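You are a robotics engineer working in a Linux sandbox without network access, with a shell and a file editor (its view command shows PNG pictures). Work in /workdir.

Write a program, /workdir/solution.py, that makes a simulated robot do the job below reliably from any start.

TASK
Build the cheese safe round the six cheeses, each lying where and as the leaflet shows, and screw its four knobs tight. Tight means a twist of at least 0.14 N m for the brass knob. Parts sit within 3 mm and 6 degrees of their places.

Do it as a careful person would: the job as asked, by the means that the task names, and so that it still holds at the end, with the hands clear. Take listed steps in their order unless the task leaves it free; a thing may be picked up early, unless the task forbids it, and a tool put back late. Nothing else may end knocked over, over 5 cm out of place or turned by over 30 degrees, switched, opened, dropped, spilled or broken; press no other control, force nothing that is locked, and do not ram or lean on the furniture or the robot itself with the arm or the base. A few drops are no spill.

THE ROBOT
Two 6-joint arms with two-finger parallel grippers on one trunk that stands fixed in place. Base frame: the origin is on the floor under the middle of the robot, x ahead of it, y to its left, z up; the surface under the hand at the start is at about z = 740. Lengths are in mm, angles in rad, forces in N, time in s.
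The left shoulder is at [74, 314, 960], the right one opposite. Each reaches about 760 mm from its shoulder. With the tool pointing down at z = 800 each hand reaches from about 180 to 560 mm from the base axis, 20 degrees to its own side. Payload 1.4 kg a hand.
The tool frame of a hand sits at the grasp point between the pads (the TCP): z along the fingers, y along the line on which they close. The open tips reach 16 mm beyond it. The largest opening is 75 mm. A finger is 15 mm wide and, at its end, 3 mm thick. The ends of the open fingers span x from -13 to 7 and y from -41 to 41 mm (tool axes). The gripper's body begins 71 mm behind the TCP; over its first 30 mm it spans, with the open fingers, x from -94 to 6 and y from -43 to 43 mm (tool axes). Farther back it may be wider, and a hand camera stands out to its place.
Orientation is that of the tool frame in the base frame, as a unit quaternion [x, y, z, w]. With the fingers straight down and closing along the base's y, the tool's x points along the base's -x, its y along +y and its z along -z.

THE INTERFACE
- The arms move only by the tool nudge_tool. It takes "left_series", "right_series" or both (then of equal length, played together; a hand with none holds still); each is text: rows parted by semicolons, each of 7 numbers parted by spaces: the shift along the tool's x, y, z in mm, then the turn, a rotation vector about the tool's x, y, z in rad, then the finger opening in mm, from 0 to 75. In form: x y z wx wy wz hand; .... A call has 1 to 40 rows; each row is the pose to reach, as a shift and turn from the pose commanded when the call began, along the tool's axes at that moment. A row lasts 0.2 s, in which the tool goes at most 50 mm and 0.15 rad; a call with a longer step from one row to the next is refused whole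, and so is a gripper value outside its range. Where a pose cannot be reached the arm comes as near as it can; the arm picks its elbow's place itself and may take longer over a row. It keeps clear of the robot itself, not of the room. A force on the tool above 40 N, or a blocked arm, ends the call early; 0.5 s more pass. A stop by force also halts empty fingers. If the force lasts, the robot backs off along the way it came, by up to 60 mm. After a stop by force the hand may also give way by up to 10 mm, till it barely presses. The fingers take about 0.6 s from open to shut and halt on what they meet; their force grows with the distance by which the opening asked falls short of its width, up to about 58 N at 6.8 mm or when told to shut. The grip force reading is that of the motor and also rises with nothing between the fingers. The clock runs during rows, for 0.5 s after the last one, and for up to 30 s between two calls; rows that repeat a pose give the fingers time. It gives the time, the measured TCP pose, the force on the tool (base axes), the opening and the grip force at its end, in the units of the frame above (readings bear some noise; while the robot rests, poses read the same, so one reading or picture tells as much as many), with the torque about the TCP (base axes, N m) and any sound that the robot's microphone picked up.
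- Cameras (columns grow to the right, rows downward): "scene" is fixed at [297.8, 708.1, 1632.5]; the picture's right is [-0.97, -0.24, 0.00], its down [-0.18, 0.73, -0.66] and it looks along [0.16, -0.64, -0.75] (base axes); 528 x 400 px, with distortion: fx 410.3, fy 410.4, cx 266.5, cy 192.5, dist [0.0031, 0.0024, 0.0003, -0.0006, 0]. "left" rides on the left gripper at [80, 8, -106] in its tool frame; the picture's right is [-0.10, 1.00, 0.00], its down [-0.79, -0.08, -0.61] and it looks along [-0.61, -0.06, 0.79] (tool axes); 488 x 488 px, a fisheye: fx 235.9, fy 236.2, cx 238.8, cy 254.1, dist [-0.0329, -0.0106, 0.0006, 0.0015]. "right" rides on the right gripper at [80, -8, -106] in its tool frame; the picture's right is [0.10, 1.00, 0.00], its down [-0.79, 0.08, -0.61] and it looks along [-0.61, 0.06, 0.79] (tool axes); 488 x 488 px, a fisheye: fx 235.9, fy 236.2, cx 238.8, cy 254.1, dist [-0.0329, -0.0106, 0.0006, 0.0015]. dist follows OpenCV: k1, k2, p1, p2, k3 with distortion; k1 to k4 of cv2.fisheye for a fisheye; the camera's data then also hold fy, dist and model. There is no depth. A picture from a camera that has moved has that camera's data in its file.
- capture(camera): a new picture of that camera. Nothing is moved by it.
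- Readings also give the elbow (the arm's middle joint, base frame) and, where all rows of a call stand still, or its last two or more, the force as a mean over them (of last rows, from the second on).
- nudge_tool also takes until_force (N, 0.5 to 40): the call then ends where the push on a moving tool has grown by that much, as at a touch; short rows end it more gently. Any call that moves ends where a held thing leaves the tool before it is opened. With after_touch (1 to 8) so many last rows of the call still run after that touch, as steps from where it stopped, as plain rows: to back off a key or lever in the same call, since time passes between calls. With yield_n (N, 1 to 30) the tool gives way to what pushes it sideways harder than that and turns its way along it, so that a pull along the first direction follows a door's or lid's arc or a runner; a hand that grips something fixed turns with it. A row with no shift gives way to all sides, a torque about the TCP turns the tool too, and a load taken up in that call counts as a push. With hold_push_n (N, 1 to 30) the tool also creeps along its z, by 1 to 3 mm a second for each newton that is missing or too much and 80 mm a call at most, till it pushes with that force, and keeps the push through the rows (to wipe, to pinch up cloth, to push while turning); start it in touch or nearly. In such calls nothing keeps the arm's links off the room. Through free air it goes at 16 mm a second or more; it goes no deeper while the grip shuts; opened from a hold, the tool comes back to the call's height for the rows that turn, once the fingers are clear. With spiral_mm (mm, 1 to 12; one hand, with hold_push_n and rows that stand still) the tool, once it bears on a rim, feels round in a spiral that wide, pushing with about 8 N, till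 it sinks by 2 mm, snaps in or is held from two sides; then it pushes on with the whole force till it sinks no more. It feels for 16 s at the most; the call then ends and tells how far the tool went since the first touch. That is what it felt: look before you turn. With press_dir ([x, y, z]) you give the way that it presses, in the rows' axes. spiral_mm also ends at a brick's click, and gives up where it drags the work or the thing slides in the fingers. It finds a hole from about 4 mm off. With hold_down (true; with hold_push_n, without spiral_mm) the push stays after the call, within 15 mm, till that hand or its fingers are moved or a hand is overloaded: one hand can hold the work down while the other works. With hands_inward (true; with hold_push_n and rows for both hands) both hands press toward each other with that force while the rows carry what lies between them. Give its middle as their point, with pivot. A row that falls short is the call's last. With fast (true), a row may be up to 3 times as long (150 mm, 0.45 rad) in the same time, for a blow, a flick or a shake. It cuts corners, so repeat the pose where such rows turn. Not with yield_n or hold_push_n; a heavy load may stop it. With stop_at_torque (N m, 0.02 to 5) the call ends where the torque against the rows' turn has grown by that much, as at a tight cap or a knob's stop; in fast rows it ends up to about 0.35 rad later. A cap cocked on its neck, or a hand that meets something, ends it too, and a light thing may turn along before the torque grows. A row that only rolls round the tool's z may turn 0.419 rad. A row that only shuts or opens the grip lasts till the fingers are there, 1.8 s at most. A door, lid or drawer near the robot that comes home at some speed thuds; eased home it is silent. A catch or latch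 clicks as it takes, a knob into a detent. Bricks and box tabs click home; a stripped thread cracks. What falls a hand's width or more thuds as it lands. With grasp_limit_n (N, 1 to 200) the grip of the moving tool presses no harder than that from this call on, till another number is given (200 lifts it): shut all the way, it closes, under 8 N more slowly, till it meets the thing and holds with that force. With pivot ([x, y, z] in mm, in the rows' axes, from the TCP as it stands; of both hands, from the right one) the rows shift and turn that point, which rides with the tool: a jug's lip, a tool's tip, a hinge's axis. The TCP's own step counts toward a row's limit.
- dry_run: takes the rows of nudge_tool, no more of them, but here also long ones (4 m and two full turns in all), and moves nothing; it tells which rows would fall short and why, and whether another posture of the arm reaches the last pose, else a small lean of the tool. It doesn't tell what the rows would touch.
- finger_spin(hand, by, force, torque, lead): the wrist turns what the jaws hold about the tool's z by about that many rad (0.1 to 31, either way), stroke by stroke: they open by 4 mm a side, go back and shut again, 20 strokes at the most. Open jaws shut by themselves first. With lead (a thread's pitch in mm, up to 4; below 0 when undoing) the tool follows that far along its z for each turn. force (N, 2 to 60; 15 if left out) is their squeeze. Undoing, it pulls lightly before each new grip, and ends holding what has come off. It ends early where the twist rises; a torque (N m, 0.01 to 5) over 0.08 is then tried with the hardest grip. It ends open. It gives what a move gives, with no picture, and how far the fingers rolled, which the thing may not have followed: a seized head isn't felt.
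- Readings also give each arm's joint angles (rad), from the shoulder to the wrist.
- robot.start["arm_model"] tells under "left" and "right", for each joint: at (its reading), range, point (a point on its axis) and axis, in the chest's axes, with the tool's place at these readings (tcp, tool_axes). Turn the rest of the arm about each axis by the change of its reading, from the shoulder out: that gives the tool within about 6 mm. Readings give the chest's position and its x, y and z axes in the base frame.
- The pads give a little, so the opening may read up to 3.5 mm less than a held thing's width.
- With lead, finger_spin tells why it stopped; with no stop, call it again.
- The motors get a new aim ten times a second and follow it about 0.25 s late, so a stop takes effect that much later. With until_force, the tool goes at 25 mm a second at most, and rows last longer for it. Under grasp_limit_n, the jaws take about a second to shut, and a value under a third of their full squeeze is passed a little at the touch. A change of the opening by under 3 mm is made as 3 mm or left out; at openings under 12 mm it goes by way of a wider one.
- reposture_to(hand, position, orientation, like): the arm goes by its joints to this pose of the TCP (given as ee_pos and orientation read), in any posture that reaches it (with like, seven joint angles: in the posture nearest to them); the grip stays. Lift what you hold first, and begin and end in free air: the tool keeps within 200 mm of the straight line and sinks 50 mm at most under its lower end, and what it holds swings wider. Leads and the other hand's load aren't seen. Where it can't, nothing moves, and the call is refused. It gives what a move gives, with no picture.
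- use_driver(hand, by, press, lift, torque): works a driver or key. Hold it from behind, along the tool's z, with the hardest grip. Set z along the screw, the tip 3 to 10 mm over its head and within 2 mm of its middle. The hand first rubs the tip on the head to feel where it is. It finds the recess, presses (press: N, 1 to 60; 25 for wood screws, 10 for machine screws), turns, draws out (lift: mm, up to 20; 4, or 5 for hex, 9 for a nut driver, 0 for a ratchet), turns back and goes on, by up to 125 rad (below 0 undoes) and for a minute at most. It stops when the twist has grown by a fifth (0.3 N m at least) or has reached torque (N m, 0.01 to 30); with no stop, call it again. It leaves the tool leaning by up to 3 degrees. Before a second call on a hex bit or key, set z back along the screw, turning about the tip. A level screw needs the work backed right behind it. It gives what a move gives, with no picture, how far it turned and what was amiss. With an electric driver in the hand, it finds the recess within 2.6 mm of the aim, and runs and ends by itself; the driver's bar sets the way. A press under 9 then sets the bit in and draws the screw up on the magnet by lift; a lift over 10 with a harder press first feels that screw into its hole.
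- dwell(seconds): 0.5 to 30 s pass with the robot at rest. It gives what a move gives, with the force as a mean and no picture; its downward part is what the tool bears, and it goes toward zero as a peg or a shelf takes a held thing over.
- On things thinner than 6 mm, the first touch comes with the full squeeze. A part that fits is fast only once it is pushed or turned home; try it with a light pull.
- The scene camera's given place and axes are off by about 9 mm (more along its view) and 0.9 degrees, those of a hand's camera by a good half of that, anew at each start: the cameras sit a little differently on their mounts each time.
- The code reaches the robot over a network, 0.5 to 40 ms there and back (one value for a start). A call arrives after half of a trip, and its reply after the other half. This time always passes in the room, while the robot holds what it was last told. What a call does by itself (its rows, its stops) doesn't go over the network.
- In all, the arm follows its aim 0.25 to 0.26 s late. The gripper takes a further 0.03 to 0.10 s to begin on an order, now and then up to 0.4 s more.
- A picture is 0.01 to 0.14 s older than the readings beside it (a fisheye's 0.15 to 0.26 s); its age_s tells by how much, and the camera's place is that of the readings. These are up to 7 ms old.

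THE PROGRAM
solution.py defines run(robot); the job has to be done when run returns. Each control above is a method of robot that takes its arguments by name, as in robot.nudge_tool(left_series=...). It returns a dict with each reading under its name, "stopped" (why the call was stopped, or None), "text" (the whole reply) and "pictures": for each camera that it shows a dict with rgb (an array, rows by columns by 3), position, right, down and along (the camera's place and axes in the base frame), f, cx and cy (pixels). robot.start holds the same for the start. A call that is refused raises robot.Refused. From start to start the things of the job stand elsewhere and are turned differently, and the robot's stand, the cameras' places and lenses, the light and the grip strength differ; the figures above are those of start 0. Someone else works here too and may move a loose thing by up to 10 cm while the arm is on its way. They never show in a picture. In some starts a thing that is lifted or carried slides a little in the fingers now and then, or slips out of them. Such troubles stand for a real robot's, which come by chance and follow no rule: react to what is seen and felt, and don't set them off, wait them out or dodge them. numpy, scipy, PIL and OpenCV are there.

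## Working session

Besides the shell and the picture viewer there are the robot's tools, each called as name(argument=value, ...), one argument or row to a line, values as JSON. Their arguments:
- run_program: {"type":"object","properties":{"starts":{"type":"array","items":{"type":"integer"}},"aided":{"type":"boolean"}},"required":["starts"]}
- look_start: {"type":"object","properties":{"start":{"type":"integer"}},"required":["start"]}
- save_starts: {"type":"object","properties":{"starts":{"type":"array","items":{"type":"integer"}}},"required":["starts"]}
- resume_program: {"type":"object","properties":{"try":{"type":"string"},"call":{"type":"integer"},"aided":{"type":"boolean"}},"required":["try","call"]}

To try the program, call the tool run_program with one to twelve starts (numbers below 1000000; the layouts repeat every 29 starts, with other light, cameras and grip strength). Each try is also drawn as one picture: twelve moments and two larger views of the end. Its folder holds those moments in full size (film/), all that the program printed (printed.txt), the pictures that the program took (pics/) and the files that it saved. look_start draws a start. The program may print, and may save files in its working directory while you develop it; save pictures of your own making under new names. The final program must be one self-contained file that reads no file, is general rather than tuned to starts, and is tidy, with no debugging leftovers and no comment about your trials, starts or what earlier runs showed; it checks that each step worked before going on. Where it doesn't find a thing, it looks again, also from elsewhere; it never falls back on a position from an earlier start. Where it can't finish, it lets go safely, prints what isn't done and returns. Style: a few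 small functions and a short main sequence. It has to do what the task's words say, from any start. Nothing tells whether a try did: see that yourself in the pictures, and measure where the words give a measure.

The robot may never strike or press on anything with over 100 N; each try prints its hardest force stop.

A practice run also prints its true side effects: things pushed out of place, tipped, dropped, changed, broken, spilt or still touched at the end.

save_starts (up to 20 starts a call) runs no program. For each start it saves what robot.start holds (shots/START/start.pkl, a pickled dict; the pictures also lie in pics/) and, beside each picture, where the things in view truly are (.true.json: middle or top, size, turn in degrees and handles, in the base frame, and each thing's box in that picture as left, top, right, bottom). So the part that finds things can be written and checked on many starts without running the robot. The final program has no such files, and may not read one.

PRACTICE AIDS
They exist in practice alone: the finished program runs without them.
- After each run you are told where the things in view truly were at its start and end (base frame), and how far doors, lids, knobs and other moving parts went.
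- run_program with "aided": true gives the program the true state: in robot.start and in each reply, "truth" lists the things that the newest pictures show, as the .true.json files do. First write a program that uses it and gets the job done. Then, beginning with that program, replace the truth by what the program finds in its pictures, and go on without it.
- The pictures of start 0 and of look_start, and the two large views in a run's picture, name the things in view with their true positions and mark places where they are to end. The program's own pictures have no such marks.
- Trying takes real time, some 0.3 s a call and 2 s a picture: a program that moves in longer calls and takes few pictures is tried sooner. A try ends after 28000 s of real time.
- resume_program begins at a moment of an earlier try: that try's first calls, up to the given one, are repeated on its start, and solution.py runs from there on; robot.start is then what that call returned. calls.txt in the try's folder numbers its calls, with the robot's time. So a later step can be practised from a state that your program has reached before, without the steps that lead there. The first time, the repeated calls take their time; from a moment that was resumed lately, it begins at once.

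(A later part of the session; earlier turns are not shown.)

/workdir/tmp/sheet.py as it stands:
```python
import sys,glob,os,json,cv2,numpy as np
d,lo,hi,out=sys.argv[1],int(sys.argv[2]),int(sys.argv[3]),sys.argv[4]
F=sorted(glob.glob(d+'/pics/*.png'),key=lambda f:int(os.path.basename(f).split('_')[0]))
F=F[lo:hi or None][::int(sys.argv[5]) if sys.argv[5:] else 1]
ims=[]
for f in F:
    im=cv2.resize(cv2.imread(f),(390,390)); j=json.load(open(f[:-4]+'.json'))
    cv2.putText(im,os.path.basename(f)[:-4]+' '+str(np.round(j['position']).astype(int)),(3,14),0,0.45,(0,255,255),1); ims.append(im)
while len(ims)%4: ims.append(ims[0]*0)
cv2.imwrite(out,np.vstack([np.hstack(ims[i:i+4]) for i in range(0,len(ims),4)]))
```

run_program(
  starts=[1034,1035,1036,1037,1038,1039,1040,1041,1042,1043],
)

```text
start 1034: the program ran to its end; ended at 2483 s after 1257 calls; force stops 0; side effects: none; picture: runs/065_start1034/film.png
truly, at the start (base frame, mm): marble base middle [530.0, -65.0, 752.0], turned -176.0 degrees; grooved post middle [351.0, 297.0, 820.0], turned 76.0 degrees; grooved post middle [338.0, 248.0, 820.0], turned 76.0 degrees; grooved post middle [326.0, 200.0, 820.0], turned 76.0 degrees; grooved post middle [313.0, 151.0, 820.0], turned 76.0 degrees; short gauze panel middle [462.0, 173.0, 800.0], turned -96.0 degrees; short gauze panel middle [500.0, 170.0, 800.0], turned -96.0 degrees; long gauze panel middle [537.0, 166.0, 800.0], turned -96.0 degrees; long gauze panel middle [575.0, 162.0, 800.0], turned -96.0 degrees; slatted shelf middle [263.0, -383.0, 768.0], turned -94.0 degrees; wooden roof middle [507.0, -434.0, 758.0], turned -87.0 degrees; round white cheese middle [218.0, -48.0, 757.0], turned 6.0 degrees; pyramid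 cheese middle [224.0, -201.0, 759.0], turned 147.0 degrees; round yellow cheese middle [375.0, -228.0, 753.0], turned -144.0 degrees; heart cheese middle [299.0, -224.0, 752.0], turned 174.0 degrees; log cheese middle [309.0, 81.0, 754.0], turned 96.0 degrees
truly, at the end (base frame, mm): marble base middle [404.0, -75.0, 752.0], turned -169.0 degrees; grooved post middle [291.0, -21.0, 822.0], turned -82.0 degrees; grooved post middle [487.0, 18.0, 822.0], turned -172.0 degrees; grooved post middle [320.0, -169.0, 822.0], turned 8.0 degrees; grooved post middle [516.0, -129.0, 822.0], turned 98.0 degrees; short gauze panel middle [306.0, -95.0, 818.0], turned -78.0 degrees; short gauze panel middle [502.0, -56.0, 818.0], turned -78.0 degrees; long gauze panel middle [389.0, -2.0, 818.0], turned 12.0 degrees; long gauze panel middle [418.0, -149.0, 818.0], turned -168.0 degrees; slatted shelf middle [403.0, -76.0, 792.0], turned 12.0 degrees; wooden roof middle [403.0, -76.0, 892.0], turned 12.0 degrees; pyramid cheese middle [402.0, -76.0, 783.0], turned -79.0 degrees; round yellow cheese middle [453.0, -65.0, 777.0], turned 169.0 degrees; brass knob middle [487.0, 18.0, 895.0], turned 100.0 degrees; brass knob middle [291.0, -21.0, 895.0], turned 151.0 degrees; brass knob middle [516.0, -129.0, 895.0], turned -94.0 degrees
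Trouble: stopped in row 5 (right hand): the held thing left the tool; the commanded pose is now the measured one
Trouble: the long sticks on its way down
A knob is tight: it bears 0.24 N m.
A knob is tight: it bears 0.28 N m.
A knob is tight: it bears 0.30 N m.
A knob is tight: it bears 0.35 N m.
The safe is built and its knobs are tight.

start 1035: the program ran to its end; ended at 2209 s after 1137 calls; force stops 0; side effects: none; picture: runs/065_start1035/film.png
truly, at the start (base frame, mm): marble base middle [604.0, -155.0, 752.0], turned -90.0 degrees; grooved post middle [496.0, 273.0, 820.0], turned 75.0 degrees; grooved post middle [483.0, 224.0, 820.0], turned 75.0 degrees; grooved post middle [470.0, 176.0, 820.0], turned 75.0 degrees; grooved post middle [457.0, 128.0, 820.0], turned 75.0 degrees; short gauze panel middle [627.0, 139.0, 800.0], turned -65.0 degrees; short gauze panel middle [662.0, 155.0, 800.0], turned -65.0 degrees; long gauze panel middle [696.0, 171.0, 800.0], turned -65.0 degrees; long gauze panel middle [730.0, 187.0, 800.0], turned -65.0 degrees; slatted shelf middle [413.0, -534.0, 768.0], turned -88.0 degrees; wooden roof middle [616.0, -439.0, 758.0], turned 87.0 degrees; round white cheese middle [381.0, 16.0, 757.0], turned 102.0 degrees; pyramid cheese middle [466.0, -396.0, 759.0], turned 26.0 degrees; round yellow cheese middle [747.0, -212.0, 753.0], turned 28.0 degrees; heart cheese middle [335.0, -300.0, 752.0], turned -51.0 degrees; log cheese middle [483.0, 26.0, 754.0], turned -82.0 degrees
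truly, at the end (base frame, mm): marble base middle [448.0, -61.0, 752.0], turned -91.0 degrees; grooved post middle [375.0, 40.0, 822.0], turned -94.0 degrees; grooved post middle [371.0, -159.0, 822.0], turned -5.0 degrees; grooved post middle [525.0, 37.0, 822.0], turned 175.0 degrees; grooved post middle [521.0, -163.0, 822.0], turned 85.0 degrees; short gauze panel middle [450.0, 39.0, 818.0], turned -1.0 degrees; short gauze panel middle [445.0, -161.0, 818.0], turned -1.0 degrees; long gauze panel middle [373.0, -59.0, 818.0], turned -91.0 degrees; long gauze panel middle [523.0, -62.0, 818.0], turned -91.0 degrees; slatted shelf middle [448.0, -62.0, 792.0], turned 89.0 degrees; wooden roof middle [447.0, -60.0, 892.0], turned 89.0 degrees; round white cheese middle [447.0, -115.0, 781.0], turned -162.0 degrees; heart cheese middle [447.0, -115.0, 832.0], turned 88.0 degrees; brass knob middle [375.0, 40.0, 895.0], turned -125.0 degrees; brass knob middle [525.0, 37.0, 895.0], turned 46.0 degrees; brass knob middle [371.0, -159.0, 895.0], turned 139.0 degrees
Trouble: stopped in row 5 (left hand): the held thing left the tool; the commanded pose is now the measured one
The base stopped short: a pose was out of reach
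A knob is tight: it bears 0.26 N m.
A knob is tight: it bears 0.25 N m.
A knob is tight: it bears 0.24 N m.
A knob is tight: it bears 0.32 N m.
The safe is built and its knobs are tight.

start 1036: the program ran to its end; ended at 1441 s after 776 calls; force stops 1, the hardest at 49 N; side effects: safe post is still touched; safe panel is still touched; picture: runs/065_start1036/film.png
truly, at the start (base frame, mm): marble base middle [545.0, -170.0, 752.0], turned -172.0 degrees; grooved post middle [431.0, 256.0, 820.0], turned 99.0 degrees; grooved post middle [438.0, 206.0, 820.0], turned 99.0 degrees; grooved post middle [446.0, 157.0, 820.0], turned 99.0 degrees; grooved post middle [453.0, 108.0, 820.0], turned 99.0 degrees; short gauze panel middle [616.0, 138.0, 800.0], turned -121.0 degrees; short gauze panel middle [648.0, 118.0, 800.0], turned -121.0 degrees; long gauze panel middle [681.0, 99.0, 800.0], turned -121.0 degrees; long gauze panel middle [714.0, 79.0, 800.0], turned -121.0 degrees; slatted shelf middle [378.0, -499.0, 768.0], turned -76.0 degrees; wooden roof middle [580.0, -476.0, 758.0], turned -89.0 degrees; round white cheese middle [357.0, -43.0, 757.0], turned -100.0 degrees; pyramid cheese middle [366.0, -224.0, 759.0], turned 173.0 degrees; round yellow cheese middle [316.0, -337.0, 753.0], turned 11.0 degrees; heart cheese middle [399.0, -329.0, 752.0], turned -99.0 degrees; log cheese middle [472.0, 44.0, 754.0], turned 91.0 degrees
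truly, at the end (base frame, mm): marble base middle [420.0, -217.0, 752.0], turned 178.0 degrees; grooved post middle [529.0, -143.0, 824.0], turned 178.0 degrees; grooved post middle [322.0, -134.0, 823.0], turned -92.0 degrees; grooved post middle [317.0, -283.0, 823.0], turned -2.0 degrees; grooved post middle [525.0, -295.0, 824.0], turned 88.0 degrees; short gauze panel middle [319.0, -208.0, 823.0], turned 88.0 degrees; short gauze panel middle [527.0, -219.0, 818.0], turned -91.0 degrees; long gauze panel middle [422.0, -138.0, 818.0], turned 178.0 degrees; long gauze panel middle [431.0, -284.0, 828.0], turned -172.0 degrees; slatted shelf middle [419.0, -209.0, 792.0], turned 1.0 degrees; wooden roof middle [581.0, -482.0, 758.0], turned -87.0 degrees; round white cheese middle [366.0, -216.0, 781.0], turned -38.0 degrees; pyramid cheese middle [418.0, -216.0, 783.0], turned 88.0 degrees; round yellow cheese middle [471.0, -217.0, 777.0], turned 99.0 degrees; heart cheese middle [369.0, -209.0, 832.0], turned 1.0 degrees; log cheese middle [419.0, -209.0, 834.0], turned -179.0 degrees
Trouble: a finger missed its hole in the panel rack
The panel rack stopped short: stopped in row 6 (left hand): the held thing left the tool; the commanded pose is now the measured one
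Trouble: the base is not where it should be
Trouble: something is in the way of the right hand
Not done: the base is nowhere to be seen. Parts not in place: ['long', 'roof', 'knob', 'knob', 'knob', 'knob']. Knobs not tight: 4.
Trouble: something is in the way of the right hand
Trouble: stopped in row 3 (right hand): the force on the tool passed its limit at 49 N (the readings are from after the stop); the commanded pose is now the measured one
Trouble: something is in the way of the right hand

start 1037: the program ran to its end; ended at 2283 s after 1184 calls; force stops 0; side effects: none; picture: runs/065_start1037/film.png
truly, at the start (base frame, mm): marble base middle [573.0, -43.0, 752.0], turned 84.0 degrees; grooved post middle [331.0, 250.0, 820.0], turned 119.0 degrees; grooved post middle [355.0, 207.0, 820.0], turned 119.0 degrees; grooved post middle [380.0, 163.0, 820.0], turned 119.0 degrees; grooved post middle [404.0, 119.0, 820.0], turned 119.0 degrees; short gauze panel middle [522.0, 220.0, 800.0], turned -82.0 degrees; short gauze panel middle [560.0, 225.0, 800.0], turned -82.0 degrees; long gauze panel middle [598.0, 230.0, 800.0], turned -82.0 degrees; long gauze panel middle [635.0, 236.0, 800.0], turned -82.0 degrees; slatted shelf middle [269.0, -507.0, 768.0], turned -86.0 degrees; wooden roof middle [453.0, -384.0, 758.0], turned -84.0 degrees; round white cheese middle [220.0, 106.0, 757.0], turned -152.0 degrees; pyramid cheese middle [408.0, -2.0, 759.0], turned 159.0 degrees; round yellow cheese middle [363.0, -175.0, 753.0], turned -31.0 degrees; heart cheese middle [290.0, -310.0, 752.0], turned 15.0 degrees; log cheese middle [224.0, 272.0, 754.0], turned -21.0 degrees
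truly, at the end (base frame, mm): marble base middle [395.0, -93.0, 752.0], turned 60.0 degrees; grooved post middle [280.0, -143.0, 822.0], turned -33.0 degrees; grooved post middle [410.0, -217.0, 822.0], turned 59.0 degrees; short gauze panel middle [345.0, -180.0, 818.0], turned -29.0 degrees; slatted shelf middle [394.0, -94.0, 792.0], turned 60.0 degrees; wooden roof middle [395.0, -92.0, 892.0], turned -120.0 degrees; round white cheese middle [369.0, -139.0, 781.0], turned 122.0 degrees; heart cheese middle [369.0, -139.0, 832.0], turned 61.0 degrees; brass knob middle [379.0, 31.0, 895.0], turned 116.0 degrees; brass knob middle [510.0, -44.0, 895.0], turned 16.0 degrees; brass knob middle [410.0, -217.0, 895.0], turned -11.0 degrees; brass knob middle [280.0, -143.0, 895.0], turned -127.0 degrees; post holder middle [367.0, 185.0, 751.0], turned -61.0 degrees; leaflet middle [700.0, -470.0, 873.0], turned -95.0 degrees; panel holder middle [547.0, 230.0, 750.0], turned -64.0 degrees
Trouble: stopped in row 5 (right hand): the held thing left the tool; the commanded pose is now the measured one
Trouble: stopped in row 7 (left hand): the held thing left the tool; the commanded pose is now the measured one
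A knob is tight: it bears 0.34 N m.
A knob is tight: it bears 0.27 N m.
A knob is tight: it bears 0.30 N m.
A knob is tight: it bears 0.30 N m.
The safe is built and its knobs are tight.

start 1038: the program ran to its end; ended at 2529 s after 1324 calls; force stops 0; side effects: none; picture: runs/065_start1038/film.png
truly, at the start (base frame, mm): marble base middle [664.0, -109.0, 752.0], turned -97.0 degrees; grooved post middle [473.0, 201.0, 820.0], turned 92.0 degrees; grooved post middle [475.0, 151.0, 820.0], turned 92.0 degrees; grooved post middle [477.0, 101.0, 820.0], turned 92.0 degrees; grooved post middle [479.0, 51.0, 820.0], turned 92.0 degrees; short gauze panel middle [598.0, 170.0, 800.0], turned -86.0 degrees; short gauze panel middle [636.0, 173.0, 800.0], turned -86.0 degrees; long gauze panel middle [674.0, 175.0, 800.0], turned -86.0 degrees; long gauze panel middle [712.0, 178.0, 800.0], turned -86.0 degrees; slatted shelf middle [411.0, -531.0, 768.0], turned -93.0 degrees; wooden roof middle [627.0, -532.0, 758.0], turned -107.0 degrees; round white cheese middle [458.0, -209.0, 757.0], turned -129.0 degrees; pyramid cheese middle [518.0, -312.0, 759.0], turned 131.0 degrees; round yellow cheese middle [380.0, -32.0, 753.0], turned 33.0 degrees; heart cheese middle [374.0, -354.0, 752.0], turned 115.0 degrees; log cheese middle [482.0, -32.0, 754.0], turned -63.0 degrees
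truly, at the end (base frame, mm): marble base middle [439.0, -149.0, 752.0], turned -90.0 degrees; grooved post middle [365.0, -48.0, 822.0], turned -94.0 degrees; grooved post middle [515.0, -50.0, 822.0], turned 176.0 degrees; grooved post middle [513.0, -249.0, 822.0], turned 87.0 degrees; grooved post middle [363.0, -248.0, 822.0], turned -4.0 degrees; short gauze panel middle [439.0, -49.0, 818.0], turned 0.0 degrees; short gauze panel middle [438.0, -248.0, 818.0], turned 0.0 degrees; long gauze panel middle [364.0, -148.0, 818.0], turned -90.0 degrees; long gauze panel middle [514.0, -149.0, 818.0], turned -90.0 degrees; slatted shelf middle [439.0, -150.0, 792.0], turned 89.0 degrees; wooden roof middle [438.0, -148.0, 892.0], turned -90.0 degrees; round white cheese middle [438.0, -202.0, 781.0], turned -39.0 degrees; round yellow cheese middle [440.0, -96.0, 777.0], turned 173.0 degrees; heart cheese middle [438.0, -202.0, 832.0], turned 89.0 degrees; brass knob middle [515.0, -50.0, 895.0], turned 139.0 degrees; brass knob middle [513.0, -249.0, 895.0], turned 129.0 degrees
Trouble: stopped in row 5 (right hand): the held thing left the tool; the commanded pose is now the measured one
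The base stopped short: a pose was out of reach
Trouble: stopped in row 13 (left hand): the held thing left the tool; the commanded pose is now the measured one
Trouble: the base is not where it should be
A knob is tight: it bears 0.30 N m.
A knob is tight: it bears 0.33 N m.
A knob is tight: it bears 0.30 N m.
A knob is tight: it bears 0.32 N m.
The safe is built and its knobs are tight.

start 1039: the program ran to its end; ended at 2081 s after 1083 calls; force stops 0; side effects: none; picture: runs/065_start1039/film.png
truly, at the start (base frame, mm): marble base middle [629.0, 14.0, 752.0], turned 93.0 degrees; grooved post middle [446.0, 435.0, 820.0], turned 94.0 degrees; grooved post middle [450.0, 386.0, 820.0], turned 94.0 degrees; grooved post middle [453.0, 336.0, 820.0], turned 94.0 degrees; grooved post middle [457.0, 286.0, 820.0], turned 94.0 degrees; short gauze panel middle [567.0, 287.0, 800.0], turned -76.0 degrees; short gauze panel middle [604.0, 297.0, 800.0], turned -76.0 degrees; long gauze panel middle [641.0, 306.0, 800.0], turned -76.0 degrees; long gauze panel middle [678.0, 315.0, 800.0], turned -76.0 degrees; slatted shelf middle [400.0, -353.0, 768.0], turned 91.0 degrees; wooden roof middle [594.0, -318.0, 758.0], turned -94.0 degrees; round white cheese middle [348.0, 121.0, 757.0], turned -36.0 degrees; pyramid cheese middle [400.0, -129.0, 759.0], turned -140.0 degrees; round yellow cheese middle [430.0, 133.0, 753.0], turned -42.0 degrees; heart cheese middle [318.0, -57.0, 752.0], turned -92.0 degrees; log cheese middle [336.0, 288.0, 754.0], turned 176.0 degrees
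truly, at the end (base frame, mm): marble base middle [399.0, 35.0, 752.0], turned 89.0 degrees; grooved post middle [472.0, -67.0, 822.0], turned 86.0 degrees; short gauze panel middle [396.0, -66.0, 818.0], turned -1.0 degrees; slatted shelf middle [399.0, 35.0, 792.0], turned -91.0 degrees; wooden roof middle [399.0, 34.0, 892.0], turned -91.0 degrees; round white cheese middle [399.0, -17.0, 781.0], turned 177.0 degrees; brass knob middle [327.0, 136.0, 895.0], turned -146.0 degrees; brass knob middle [472.0, -67.0, 895.0], turned 43.0 degrees; brass knob middle [477.0, 133.0, 895.0], turned -98.0 degrees; post holder middle [451.0, 361.0, 751.0], turned -86.0 degrees
Trouble: stopped in row 10 (right hand): the held thing left the tool; the commanded pose is now the measured one
A knob is tight: it bears 0.29 N m.
A knob is tight: it bears 0.32 N m.
A knob is tight: it bears 0.39 N m.
A knob is tight: it bears 0.33 N m.
The safe is built and its knobs are tight.

start 1040: the program ran to its end; ended at 2281 s after 1123 calls; force stops 0; side effects: none; picture: runs/065_start1040/film.png
truly, at the start (base frame, mm): marble base middle [652.0, -14.0, 752.0], turned 87.0 degrees; grooved post middle [380.0, 302.0, 820.0], turned 97.0 degrees; grooved post middle [386.0, 253.0, 820.0], turned 97.0 degrees; grooved post middle [392.0, 203.0, 820.0], turned 97.0 degrees; grooved post middle [398.0, 153.0, 820.0], turned 97.0 degrees; short gauze panel middle [516.0, 263.0, 800.0], turned -95.0 degrees; short gauze panel middle [553.0, 260.0, 800.0], turned -95.0 degrees; long gauze panel middle [591.0, 257.0, 800.0], turned -95.0 degrees; long gauze panel middle [629.0, 254.0, 800.0], turned -95.0 degrees; slatted shelf middle [406.0, -490.0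, 768.0], turned 95.0 degrees; wooden roof middle [536.0, -258.0, 758.0], turned -3.0 degrees; round white cheese middle [280.0, 151.0, 757.0], turned -131.0 degrees; pyramid cheese middle [343.0, -151.0, 759.0], turned -69.0 degrees; round yellow cheese middle [379.0, 28.0, 753.0], turned -13.0 degrees; heart cheese middle [376.0, -65.0, 752.0], turned -8.0 degrees; log cheese middle [464.0, -61.0, 754.0], turned 157.0 degrees
truly, at the end (base frame, mm): marble base middle [376.0, -23.0, 752.0], turned 89.0 degrees; grooved post middle [298.0, -121.0, 822.0], turned -5.0 degrees; grooved post middle [449.0, -124.0, 822.0], turned 85.0 degrees; short gauze panel middle [373.0, -122.0, 818.0], turned 179.0 degrees; long gauze panel middle [451.0, -24.0, 818.0], turned 89.0 degrees; slatted shelf middle [377.0, -23.0, 792.0], turned -91.0 degrees; wooden roof middle [377.0, -24.0, 892.0], turned 89.0 degrees; round white cheese middle [374.0, -75.0, 781.0], turned -130.0 degrees; brass knob middle [449.0, -125.0, 895.0], turned 26.0 degrees; brass knob middle [303.0, 79.0, 895.0], turned 130.0 degrees; brass knob middle [453.0, 76.0, 895.0], turned -43.0 degrees; post holder middle [389.0, 228.0, 751.0], turned -83.0 degrees; panel holder middle [544.0, 276.0, 750.0], turned -113.0 degrees
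Trouble: stopped in row 5 (right hand): the held thing left the tool; the commanded pose is now the measured one
Trouble: a finger missed its hole in the base
Trouble: a finger missed its hole in the base
Trouble: a finger missed its hole in the base
Trouble: a pose was out of reach
Trouble: stopped in row 9 (left hand): the held thing left the tool; the commanded pose is now the measured one
A knob is tight: it bears 0.36 N m.
A knob is tight: it bears 0.34 N m.
A knob is tight: it bears 0.33 N m.
A knob is tight: it bears 0.22 N m.
The safe is built and its knobs are tight.

start 1041: the program ran to its end; ended at 2059 s after 1083 calls; force stops 0; side effects: none; picture: runs/065_start1041/film.png
truly, at the start (base frame, mm): marble base middle [559.0, -53.0, 752.0], turned 6.0 degrees; grooved post middle [400.0, 369.0, 820.0], turned 83.0 degrees; grooved post middle [394.0, 320.0, 820.0], turned 83.0 degrees; grooved post middle [388.0, 270.0, 820.0], turned 83.0 degrees; grooved post middle [381.0, 221.0, 820.0], turned 83.0 degrees; short gauze panel middle [495.0, 272.0, 800.0], turned -107.0 degrees; short gauze panel middle [532.0, 261.0, 800.0], turned -107.0 degrees; long gauze panel middle [568.0, 250.0, 800.0], turned -107.0 degrees; long gauze panel middle [605.0, 239.0, 800.0], turned -107.0 degrees; slatted shelf middle [381.0, -467.0, 768.0], turned -83.0 degrees; wooden roof middle [561.0, -373.0, 758.0], turned -92.0 degrees; round white cheese middle [306.0, 240.0, 757.0], turned 177.0 degrees; pyramid cheese middle [367.0, 29.0, 759.0], turned 12.0 degrees; round yellow cheese middle [306.0, -76.0, 753.0], turned 0.0 degrees; heart cheese middle [312.0, -312.0, 752.0], turned -143.0 degrees; log cheese middle [292.0, 319.0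, 754.0], turned -153.0 degrees
truly, at the end (base frame, mm): marble base middle [384.0, -8.0, 752.0], turned 5.0 degrees; grooved post middle [290.0, -91.0, 822.0], turned 1.0 degrees; grooved post middle [279.0, 58.0, 822.0], turned -88.0 degrees; grooved post middle [490.0, -75.0, 822.0], turned 91.0 degrees; short gauze panel middle [284.0, -16.0, 818.0], turned 95.0 degrees; short gauze panel middle [484.0, 0.0, 818.0], turned 95.0 degrees; long gauze panel middle [390.0, -83.0, 818.0], turned -175.0 degrees; slatted shelf middle [383.0, -9.0, 792.0], turned 5.0 degrees; wooden roof middle [384.0, -8.0, 892.0], turned 5.0 degrees; round white cheese middle [332.0, -13.0, 781.0], turned -85.0 degrees; pyramid cheese middle [383.0, -9.0, 783.0], turned 5.0 degrees; round yellow cheese middle [435.0, -5.0, 777.0], turned 152.0 degrees; log cheese middle [385.0, -9.0, 834.0], turned -175.0 degrees; square cheese middle [434.0, -5.0, 832.0], turned 95.0 degrees; brass knob middle [477.0, 75.0, 895.0], turned -164.0 degrees; brass knob middle [279.0, 58.0, 895.0], turned -155.0 degrees
The base stopped short: stopped in row 7 (right hand): the held thing left the tool; the commanded pose is now the measured one
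A knob is tight: it bears 0.36 N m.
A knob is tight: it bears 0.33 N m.
A knob is tight: it bears 0.35 N m.
A knob is tight: it bears 0.35 N m.
The safe is built and its knobs are tight.

start 1042: the program ran to its end; ended at 2100 s after 1076 calls; force stops 0; side effects: none; picture: runs/065_start1042/film.png
truly, at the start (base frame, mm): marble base middle [506.0, -176.0, 752.0], turned 178.0 degrees; grooved post middle [433.0, 289.0, 820.0], turned 69.0 degrees; grooved post middle [415.0, 242.0, 820.0], turned 69.0 degrees; grooved post middle [397.0, 195.0, 820.0], turned 69.0 degrees; grooved post middle [379.0, 149.0, 820.0], turned 69.0 degrees; short gauze panel middle [521.0, 69.0, 800.0], turned -87.0 degrees; short gauze panel middle [559.0, 71.0, 800.0], turned -87.0 degrees; long gauze panel middle [596.0, 73.0, 800.0], turned -87.0 degrees; long gauze panel middle [634.0, 75.0, 800.0], turned -87.0 degrees; slatted shelf middle [313.0, -531.0, 768.0], turned -91.0 degrees; wooden roof middle [510.0, -484.0, 758.0], turned -94.0 degrees; round white cheese middle [441.0, -24.0, 757.0], turned -153.0 degrees; pyramid cheese middle [317.0, -264.0, 759.0], turned 143.0 degrees; round yellow cheese middle [249.0, -350.0, 753.0], turned -37.0 degrees; heart cheese middle [342.0, -362.0, 752.0], turned -85.0 degrees; log cheese middle [340.0, 60.0, 754.0], turned -95.0 degrees
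truly, at the end (base frame, mm): marble base middle [394.0, -99.0, 752.0], turned 121.0 degrees; grooved post middle [278.0, -52.0, 822.0], turned -63.0 degrees; grooved post middle [510.0, -146.0, 822.0], turned 117.0 degrees; grooved post middle [381.0, -223.0, 822.0], turned 27.0 degrees; short gauze panel middle [445.0, -185.0, 818.0], turned -149.0 degrees; short gauze panel middle [342.0, -13.0, 818.0], turned 31.0 degrees; long gauze panel middle [458.0, -61.0, 818.0], turned -59.0 degrees; long gauze panel middle [330.0, -137.0, 818.0], turned -59.0 degrees; slatted shelf middle [394.0, -99.0, 792.0], turned -59.0 degrees; wooden roof middle [393.0, -100.0, 892.0], turned -59.0 degrees; round white cheese middle [366.0, -54.0, 781.0], turned -155.0 degrees; pyramid cheese middle [393.0, -100.0, 783.0], turned -149.0 degrees; round yellow cheese middle [421.0, -142.0, 777.0], turned -156.0 degrees; log cheese middle [394.0, -101.0, 834.0], turned -58.0 degrees; square cheese middle [420.0, -145.0, 832.0], turned -149.0 degrees; brass knob middle [278.0, -52.0, 895.0], turned 156.0 degrees
Trouble: the pyramid is not where it should be
Trouble: a finger missed its hole in the base
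A knob is tight: it bears 0.41 N m.
A knob is tight: it bears 0.38 N m.
A knob is tight: it bears 0.40 N m.
A knob is tight: it bears 0.42 N m.
The safe is built and its knobs are tight.

start 1043: the program ran to its end; ended at 2244 s after 1162 calls; force stops 0; side effects: none; picture: runs/065_start1043/film.png
truly, at the start (base frame, mm): marble base middle [622.0, -30.0, 752.0], turned -95.0 degrees; grooved post middle [486.0, 379.0, 820.0], turned 93.0 degrees; grooved post middle [489.0, 330.0, 820.0], turned 93.0 degrees; grooved post middle [491.0, 280.0, 820.0], turned 93.0 degrees; grooved post middle [494.0, 230.0, 820.0], turned 93.0 degrees; short gauze panel middle [626.0, 283.0, 800.0], turned -116.0 degrees; short gauze panel middle [660.0, 266.0, 800.0], turned -116.0 degrees; long gauze panel middle [695.0, 249.0, 800.0], turned -116.0 degrees; long gauze panel middle [729.0, 233.0, 800.0], turned -116.0 degrees; slatted shelf middle [439.0, -441.0, 768.0], turned -93.0 degrees; wooden roof middle [621.0, -397.0, 758.0], turned 87.0 degrees; round white cheese middle [456.0, -155.0, 757.0], turned 102.0 degrees; pyramid cheese middle [545.0, -208.0, 759.0], turned -16.0 degrees; round yellow cheese middle [448.0, -20.0, 753.0], turned 5.0 degrees; heart cheese middle [475.0, -295.0, 752.0], turned 19.0 degrees; log cheese middle [469.0, 146.0, 754.0], turned -6.0 degrees
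truly, at the end (base frame, mm): marble base middle [440.0, 34.0, 752.0], turned -90.0 degrees; grooved post middle [365.0, 134.0, 822.0], turned -93.0 degrees; grooved post middle [515.0, -66.0, 823.0], turned 87.0 degrees; grooved post middle [365.0, -66.0, 822.0], turned -3.0 degrees; short gauze panel middle [440.0, 134.0, 818.0], turned -180.0 degrees; short gauze panel middle [440.0, -66.0, 818.0], turned -179.0 degrees; long gauze panel middle [365.0, 34.0, 818.0], turned 90.0 degrees; long gauze panel middle [515.0, 34.0, 818.0], turned 91.0 degrees; slatted shelf middle [440.0, 35.0, 792.0], turned 90.0 degrees; wooden roof middle [439.0, 33.0, 892.0], turned 90.0 degrees; round white cheese middle [441.0, -19.0, 781.0], turned 165.0 degrees; pyramid cheese middle [441.0, 35.0, 783.0], turned 0.0 degrees; heart cheese middle [439.0, -18.0, 832.0], turned 90.0 degrees; log cheese middle [440.0, 34.0, 834.0], turned -89.0 degrees; brass knob middle [515.0, -66.0, 895.0], turned 124.0 degrees; brass knob middle [365.0, 134.0, 895.0], turned -101.0 degrees
Trouble: the pyramid is not where it should be
A knob is tight: it bears 0.36 N m.
A knob is tight: it bears 0.35 N m.
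A knob is tight: it bears 0.26 N m.
A knob is tight: it bears 0.32 N m.
The safe is built and its knobs are tight.
```

```bash
cd /workdir && export OMP_NUM_THREADS=1 && cmp solution.py tmp/final_065.py && cmp solution.py runs/065_start1043/solution.py && echo "solution.py is the tested file"; cat tmp/endcheck.py; head -c 700 tmp/end057.txt; echo; cat tmp/looks.py; python tmp/sheet.py runs/065_start1036 -32 0 tmp/a.png 2; tail -n 75 runs/065_start1036/calls.txt | awk '{printf "%s:%s:%s ", $1,$2,substr($4,1,1)}'
```

```text
solution.py is the tested file
import sys,numpy as np
P={'post':(100,75),'knob':(100,75),'short':(100,0),'long':(0,75),'white':(52,0),'yellow':(52,0),'heart':(52,0),'square':(52,0)}
for line in open(sys.argv[1]):
    s,rest=line.split(' ',1); T=[t.split() for t in rest.split(';')]; T=[(t[0],complex(float(t[1]),float(t[2])),float(t[3])) for t in T]
    _,b,yaw=T[0]; out=[]; side=[]
    for k,p,a in T[1:]:
        q=(p-b)*np.exp(-1j*np.radians(yaw)); x,y=P.get(k,(0,0))
        e=np.hypot(abs(q.real)-x,abs(q.imag)-y); t=0 if k in('white','yellow','knob') else abs((a-yaw+45)%90-45)
        out.append((e,k,t))
        if k in('white','yellow','heart','square'): side.append('%s%+d'%(k[0],np.sign(q.real))+('/%d'%((a-yaw)%360) if k=='heart' else ''))
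    w=max(out); u=max(out,key=lambda o:o[2])
    print(s,len(out),'parts; worst %.1f mm (%s), %d deg (%s)'%(w[0],w[1],u[2],u[1]),side)
1000 base 367 -56 -94; post 301 50 -95; post 285 -150 -8; post 435 -161 83; short 360 -155 176; short 376 44 176; long 443 -61 -94; long 293 -50 -94; shelf 367 -57 86; roof 368 -56 86; white 363 -109 -141; heart 363 -108 86; knob 285 -150 0; knob 449 38 0; knob 301 50 0; knob 435 -161 0
1001 base 387 -66 -105; post 289 -143 -19; post 434 -181 72; short 361 -162 -14; shelf 386 -65 76; roof 388 -67 -104; white 374 -116 60; pyramid 387 -66 -105; heart 373 -115 75; knob 485 12 0; knob 340 50 0; knob 289 -143 0; knob 434 -181 0
1002 base 368 17 -180; post 268 -59 -3; post 268 92 -94; post 468 -58 86; short 268 17 -89; long 368 -58 1; shelf 367 16 0; roof 367 16 0; knob 268 -59 0; knob 468 92 0; k
"""montage of the inspection pictures: last one of the lower layer, and last one before the roof"""
import sys,glob,json,numpy as np,cv2,os
run=sys.argv[1]; tiles=[]
for line in open('tmp/end%s.txt'%run):
    w=line.split(); s=w[0]; b=np.array([float(w[2]),float(w[3]),0])
    F=sorted(glob.glob('runs/%s_start%s/pics/*.json'%(run,s)),key=lambda f:int(os.path.basename(f).split('_')[0]))
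    hits=[]
    for f in F:
        if 'scene' in f: continue
        c=json.load(open(f)); sg=1 if 'right' in f else -1
        M=np.array([[.1*sg,1,0],[-.79,.08*sg,-.61],[-.61,.06*sg,.79]]).T
        R=np.array([c['right'],c['down'],c['along']]).T@np.linalg.inv(M); p=np.array(c['position'])-R@(80,-8*sg,-106)
        for z in (764,820):
            d=R.T@(b+(0,0,z)-p)
            e=min(np.linalg.norm(d-(24,0,far)) for far in (150,210))
            if e<32: hits.append((int(os.path.basename(f).split('_')[0]),z,f,c))
    H={h[0]:h for h in hits}; N=sorted(H); pairs=[(a,c) for a,c in zip(N,N[1:]) if c-a<=3]
    def tile(f,c,z,label):
        R=np.array([c['right'],c['down'],c['along']]); eye=np.array(c['position']); a=b+(0,0,z)-eye; d=np.linalg.norm(a); a/=d
        r=np.cross(a,(0,0,1)); r/=np.linalg.norm(r); dn=np.cross(a,r)
        u,v=np.meshgrid(np.linspace(-150,150,300),np.linspace(-120,120,240))
        P=(a*d+u[...,None]*r+v[...,None]*dn)@R.T
        K=np.array([[c['f'],0,c['cx']],[0,c['fy'],c['cy']],[0,0,1]])
        q=cv2.fisheye.projectPoints(P.reshape(-1,1,3),np.zeros(3),np.zeros(3),K,np.array(c['dist']))[0].reshape(240,300,2).astype(np.float32)
        im=cv2.remap(cv2.imread(f.replace('.json','.png')),q[...,0],q[...,1],cv2.INTER_CUBIC)
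        cv2.putText(im,label,(3,14),0,0.5,(0,255,255),1); return im
    tiles+= [tile(*H[pairs[0][0]][2:],775,'%s #%d'%(s,pairs[0][0])),tile(*H[pairs[-1][0]][2:],840,'#%d'%pairs[-1][0])]
while len(tiles)%6: tiles.append(0*tiles[0])
cv2.imwrite('tmp/m.png',np.vstack([np.hstack(tiles[i:i+6]) for i in range(0,len(tiles),6)]))
702:1256.8:n 703:1256.8:c 704:1264.2:n 705:1264.2:c 706:1273.7:n 707:1273.7:c 708:1275.0:n 709:1275.0:c 710:1281.8:n 711:1281.8:c 712:1283.1:n 713:1283.2:c 714:1291.1:n 715:1291.1:c 716:1293.1:n 717:1293.1:c 718:1300.6:n 719:1300.6:c 720:1304.8:n 721:1304.8:c 722:1311.6:n 723:1311.6:c 724:1313.8:n 725:1313.8:c 726:1322.9:n 727:1326.3:n 728:1326.4:c 729:1328.9:n 730:1328.9:c 731:1336.2:n 732:1340.4:n 733:1340.4:c 734:1343.3:n 735:1343.3:c 736:1350.1:n 737:1350.2:c 738:1354.3:n 739:1354.3:c 740:1363.7:n 741:1363.7:c 742:1370.2:n 743:1370.2:c 744:1377.1:n 745:1377.1:c 746:1380.0:n 747:1380.0:c 748:1388.3:n 749:1388.3:c 750:1391.6:n 751:1391.6:c 752:1401.2:n 753:1402.1:n 754:1409.0:n 755:1409.8:r 756:1410.8:n 757:1416.1:n 758:1416.1:c 759:1418.2:n 760:1419.4:n 761:1420.5:n 762:1421.6:n 763:1422.8:n 764:1423.9:n 765:1425.0:n 766:1426.1:n 767:1427.2:n 768:1428.3:n 769:1429.5:n 770:1430.6:n 771:1431.7:n 772:1432.9:n 773:1433.6:r 774:1434.6:n 775:1439.8:n 776:1440.5:r 
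```

View /workdir/runs/065_start1036/film.png

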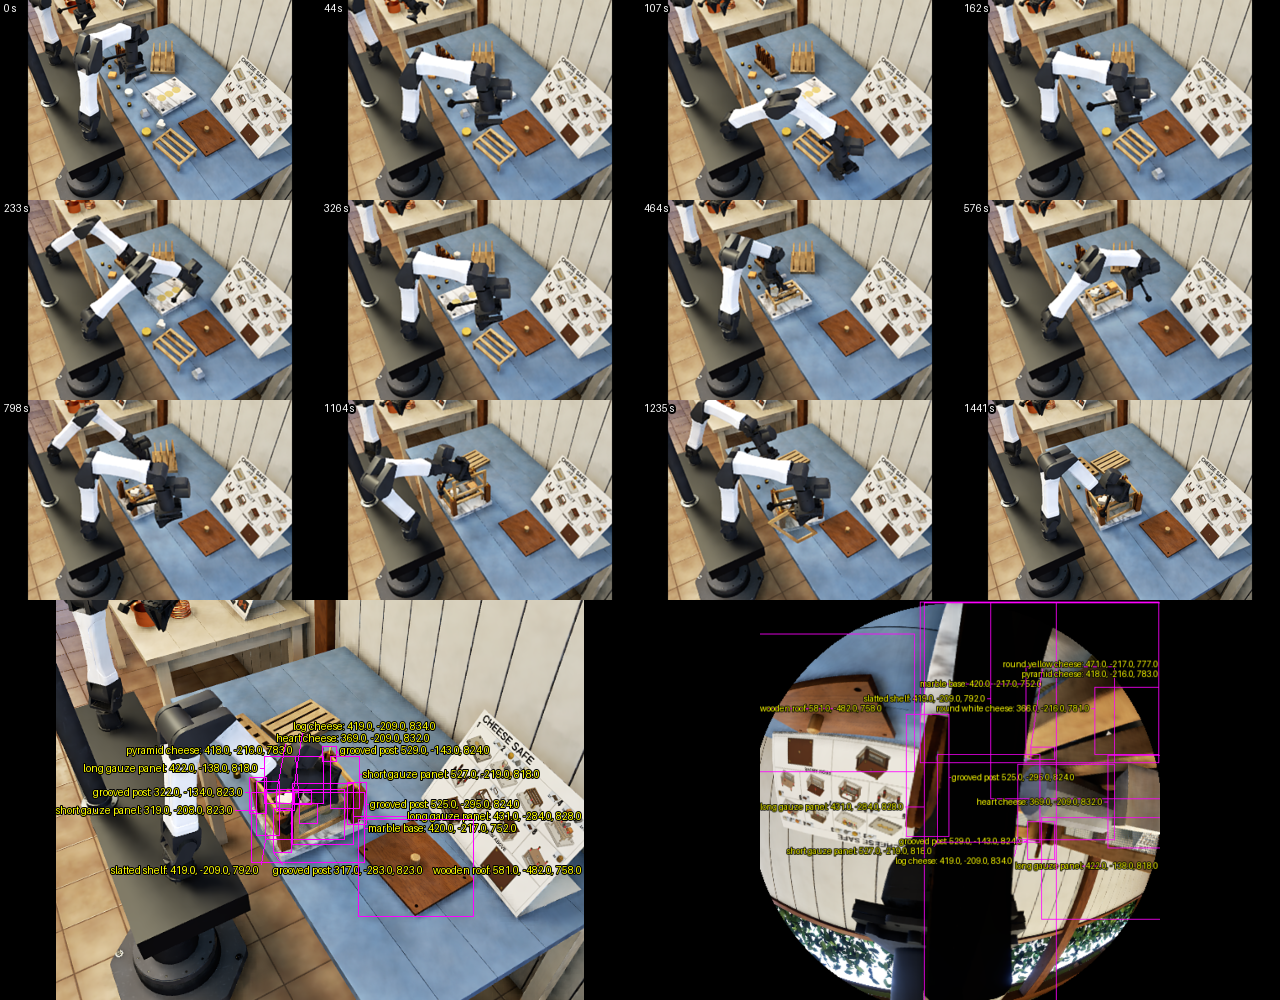

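View /workdir/tmp/a.png

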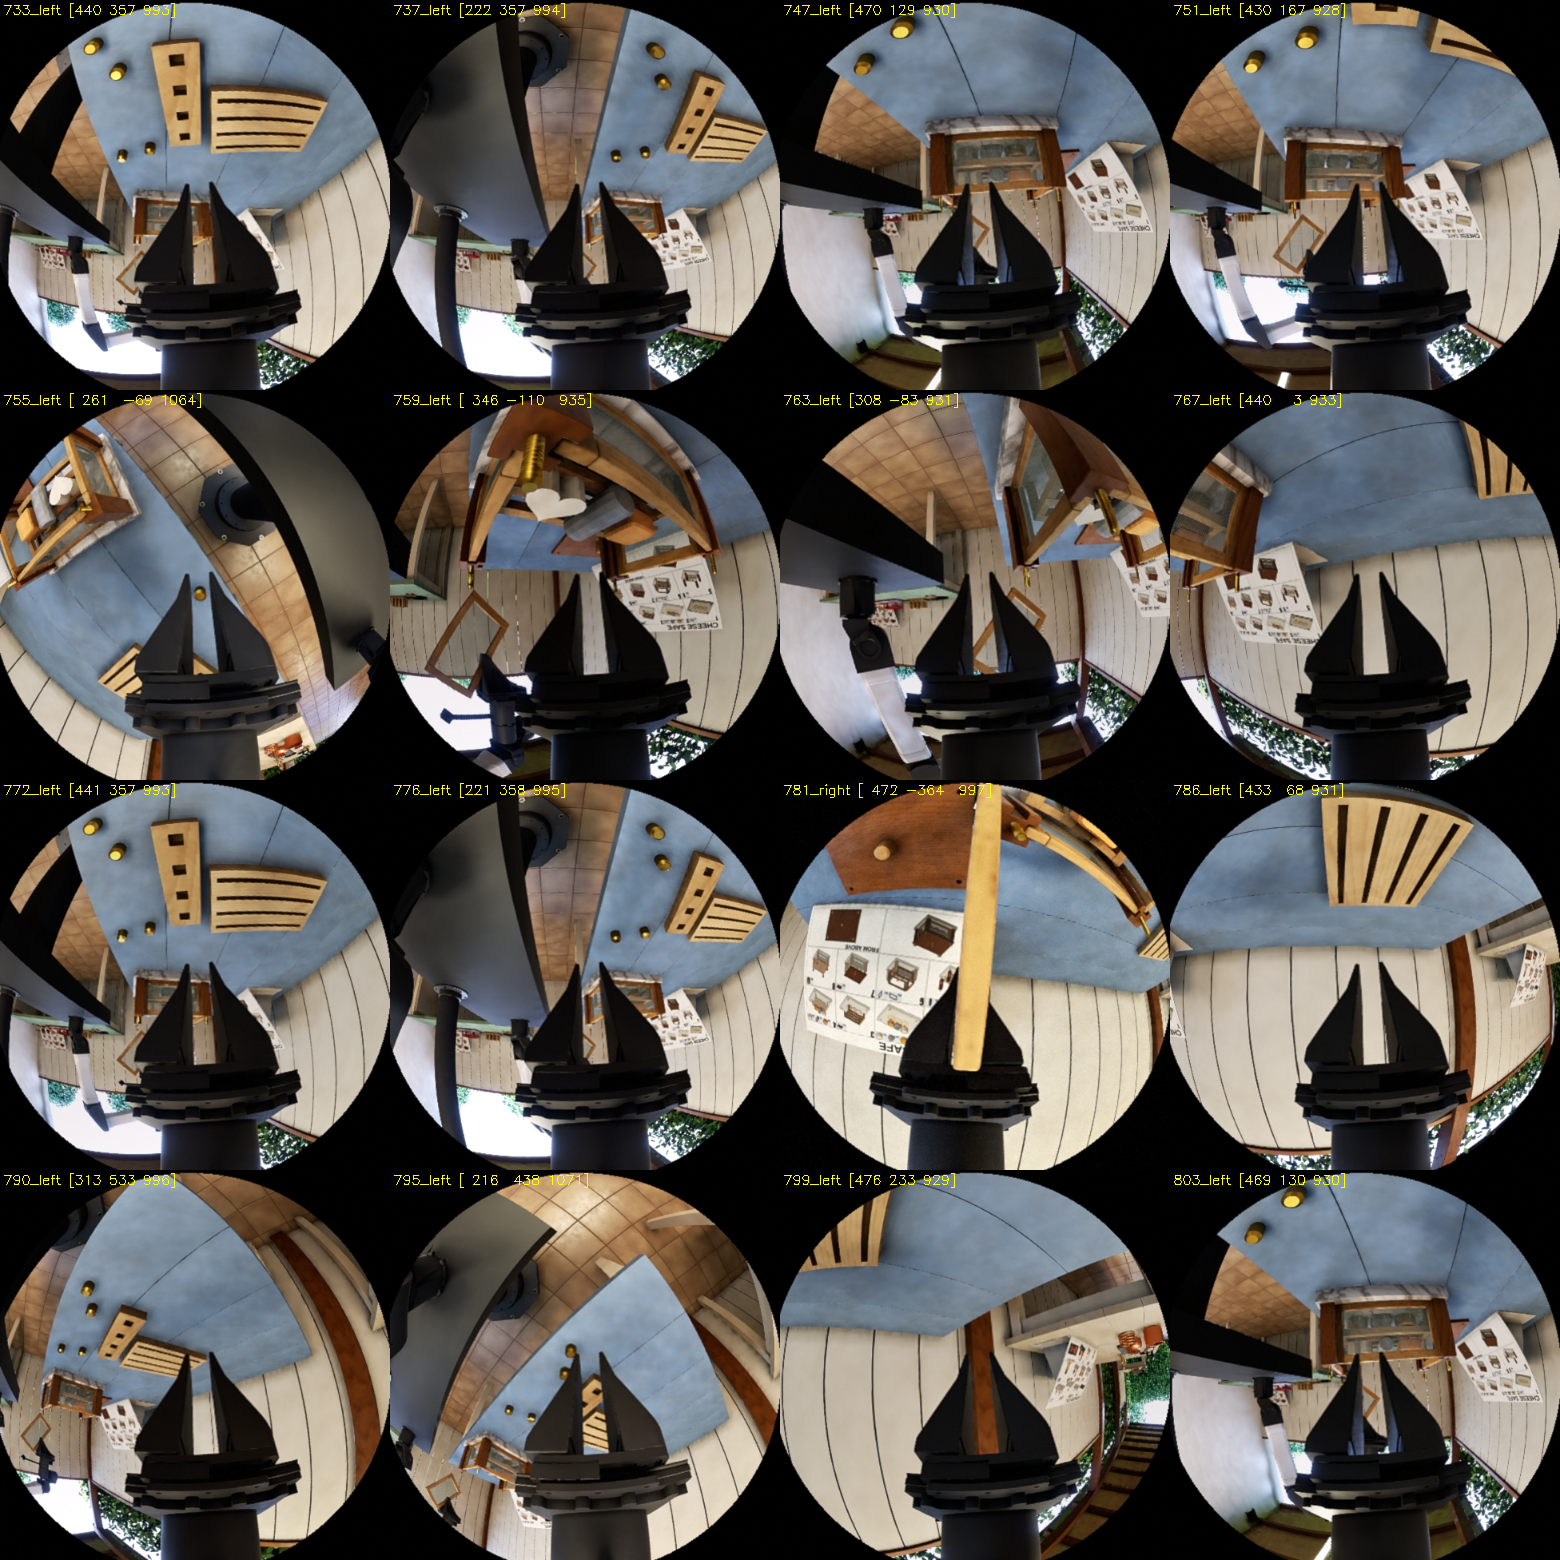

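```bash
cd /workdir && export OMP_NUM_THREADS=1 && cat > tmp/end065.txt <<'E'
1034 base 404 -75 -169; post 291 -21 -82; post 487 18 -172; post 320 -169 8; post 516 -129 98; short 306 -95 -78; short 502 -56 -78; long 389 -2 12; long 418 -149 -168; shelf 403 -76 12; roof 403 -76 12; pyramid 402 -76 -79; yellow 453 -65 169; knob 487 18 0; knob 291 -21 0; knob 516 -129 0
1035 base 448 -61 -91; post 375 40 -94; post 371 -159 -5; post 525 37 175; post 521 -163 85; short 450 39 -1; short 445 -161 -1; long 373 -59 -91; long 523 -62 -91; shelf 448 -62 89; roof 447 -60 89; white 447 -115 -162; heart 447 -115 88; knob 375 40 0; knob 525 37 0; knob 371 -159 0
1037 base 395 -93 60; post 280 -143 -33; post 410 -217 59; short 345 -180 -29; shelf 394 -94 60; roof 395 -92 -120; white 369 -139 122; heart 369 -139 61; knob 379 31 0; knob 510 -44 0; knob 410 -217 0; knob 280 -143 0
1038 base 439 -149 -90; post 365 -48 -94; post 515 -50 176; post 513 -249 87; post 363 -248 -4; short 439 -49 0; short 438 -248 0; long 364 -148 -90; long 514 -149 -90; shelf 439 -150 89; roof 438 -148 -90; white 438 -202 -39; yellow 440 -96 173; heart 438 -202 89; knob 515 -50 0; knob 513 -249 0
1039 base 399 35 89; post 472 -67 86; short 396 -66 -1; shelf 399 35 -91; roof 399 34 -91; white 399 -17 177; knob 327 136 0; knob 472 -67 0; knob 477 133 0
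1040 base 376 -23 89; post 298 -121 -5; post 449 -124 85; short 373 -122 179; long 451 -24 89; shelf 377 -23 -91; roof 377 -24 89; white 374 -75 -130; knob 449 -125 0; knob 303 79 0; knob 453 76 0
1041 base 384 -8 5; post 290 -91 1; post 279 58 -88; post 490 -75 91; short 284 -16 95; short 484 0 95; long 390 -83 -175; shelf 383 -9 5; roof 384 -8 5; white 332 -13 -85; pyramid 383 -9 5; yellow 435 -5 152; log 385 -9 -175; square 434 -5 95; knob 477 75 0; knob 279 58 0
1042 base 394 -99 121; post 278 -52 -63; post 510 -146 117; post 381 -223 27; short 445 -185 -149; short 342 -13 31; long 458 -61 -59; long 330 -137 -59; shelf 394 -99 -59; roof 393 -100 -59; white 366 -54 -155; pyramid 393 -100 -149; yellow 421 -142 -156; log 394 -101 -58; square 420 -145 -149; knob 278 -52 0
1043 base 440 34 -90; post 365 134 -93; post 515 -66 87; post 365 -66 -3; short 440 134 -180; short 440 -66 -179; long 365 34 90; long 515 34 91; shelf 440 35 90; roof 439 33 90; white 441 -19 165; pyramid 441 35 0; heart 439 -18 90; log 440 34 -89; knob 515 -66 0; knob 365 134 0
E
python tmp/endcheck.py tmp/end065.txt; python tmp/looks.py 065
python - <<'E'
import cv2,glob,os,json,numpy as np
ims=[]
for s in (1034,1035,1037,1038,1039,1040,1041,1042,1043):
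    d='runs/065_start%d'%s
    a=cv2.resize(cv2.imread(sorted(glob.glob(d+'/film/*.png'))[-1]),(396,300))
    F=sorted(glob.glob(d+'/pics/*.png'),key=lambda f:int(os.path.basename(f).split('_')[0]))
    b=cv2.resize(cv2.imread(F[-1]),(300,300)); im=np.hstack([a,b]); cv2.putText(im,str(s),(3,16),0,0.6,(0,255,255),2); ims.append(im)
cv2.imwrite('tmp/b.png',np.vstack([np.hstack(ims[i:i+3]) for i in (0,3,6)]))
E
python tmp/sheet.py runs/065_start1036 -72 -48 tmp/a.png 2
```

```text
1034 15 parts; worst 2.2 mm (pyramid), 3 deg (post) ['y-1']
1035 15 parts; worst 2.0 mm (white), 4 deg (post) ['w+1', 'h+1/179']
1037 11 parts; worst 1.4 mm (shelf), 3 deg (post) ['w-1', 'h-1/1']
1038 15 parts; worst 1.4 mm (short), 4 deg (post) ['w+1', 'y-1', 'h+1/179']
1039 8 parts; worst 1.6 mm (short), 3 deg (post) ['w-1']
1040 10 parts; worst 1.6 mm (short), 4 deg (post) ['w-1']
1041 15 parts; worst 2.4 mm (square), 4 deg (post) ['w-1', 'y+1', 's+1']
1042 15 parts; worst 2.0 mm (log), 4 deg (post) ['w+1', 'y-1', 's-1']
1043 15 parts; worst 1.4 mm (roof), 3 deg (post) ['w+1', 'h+1/180']
```

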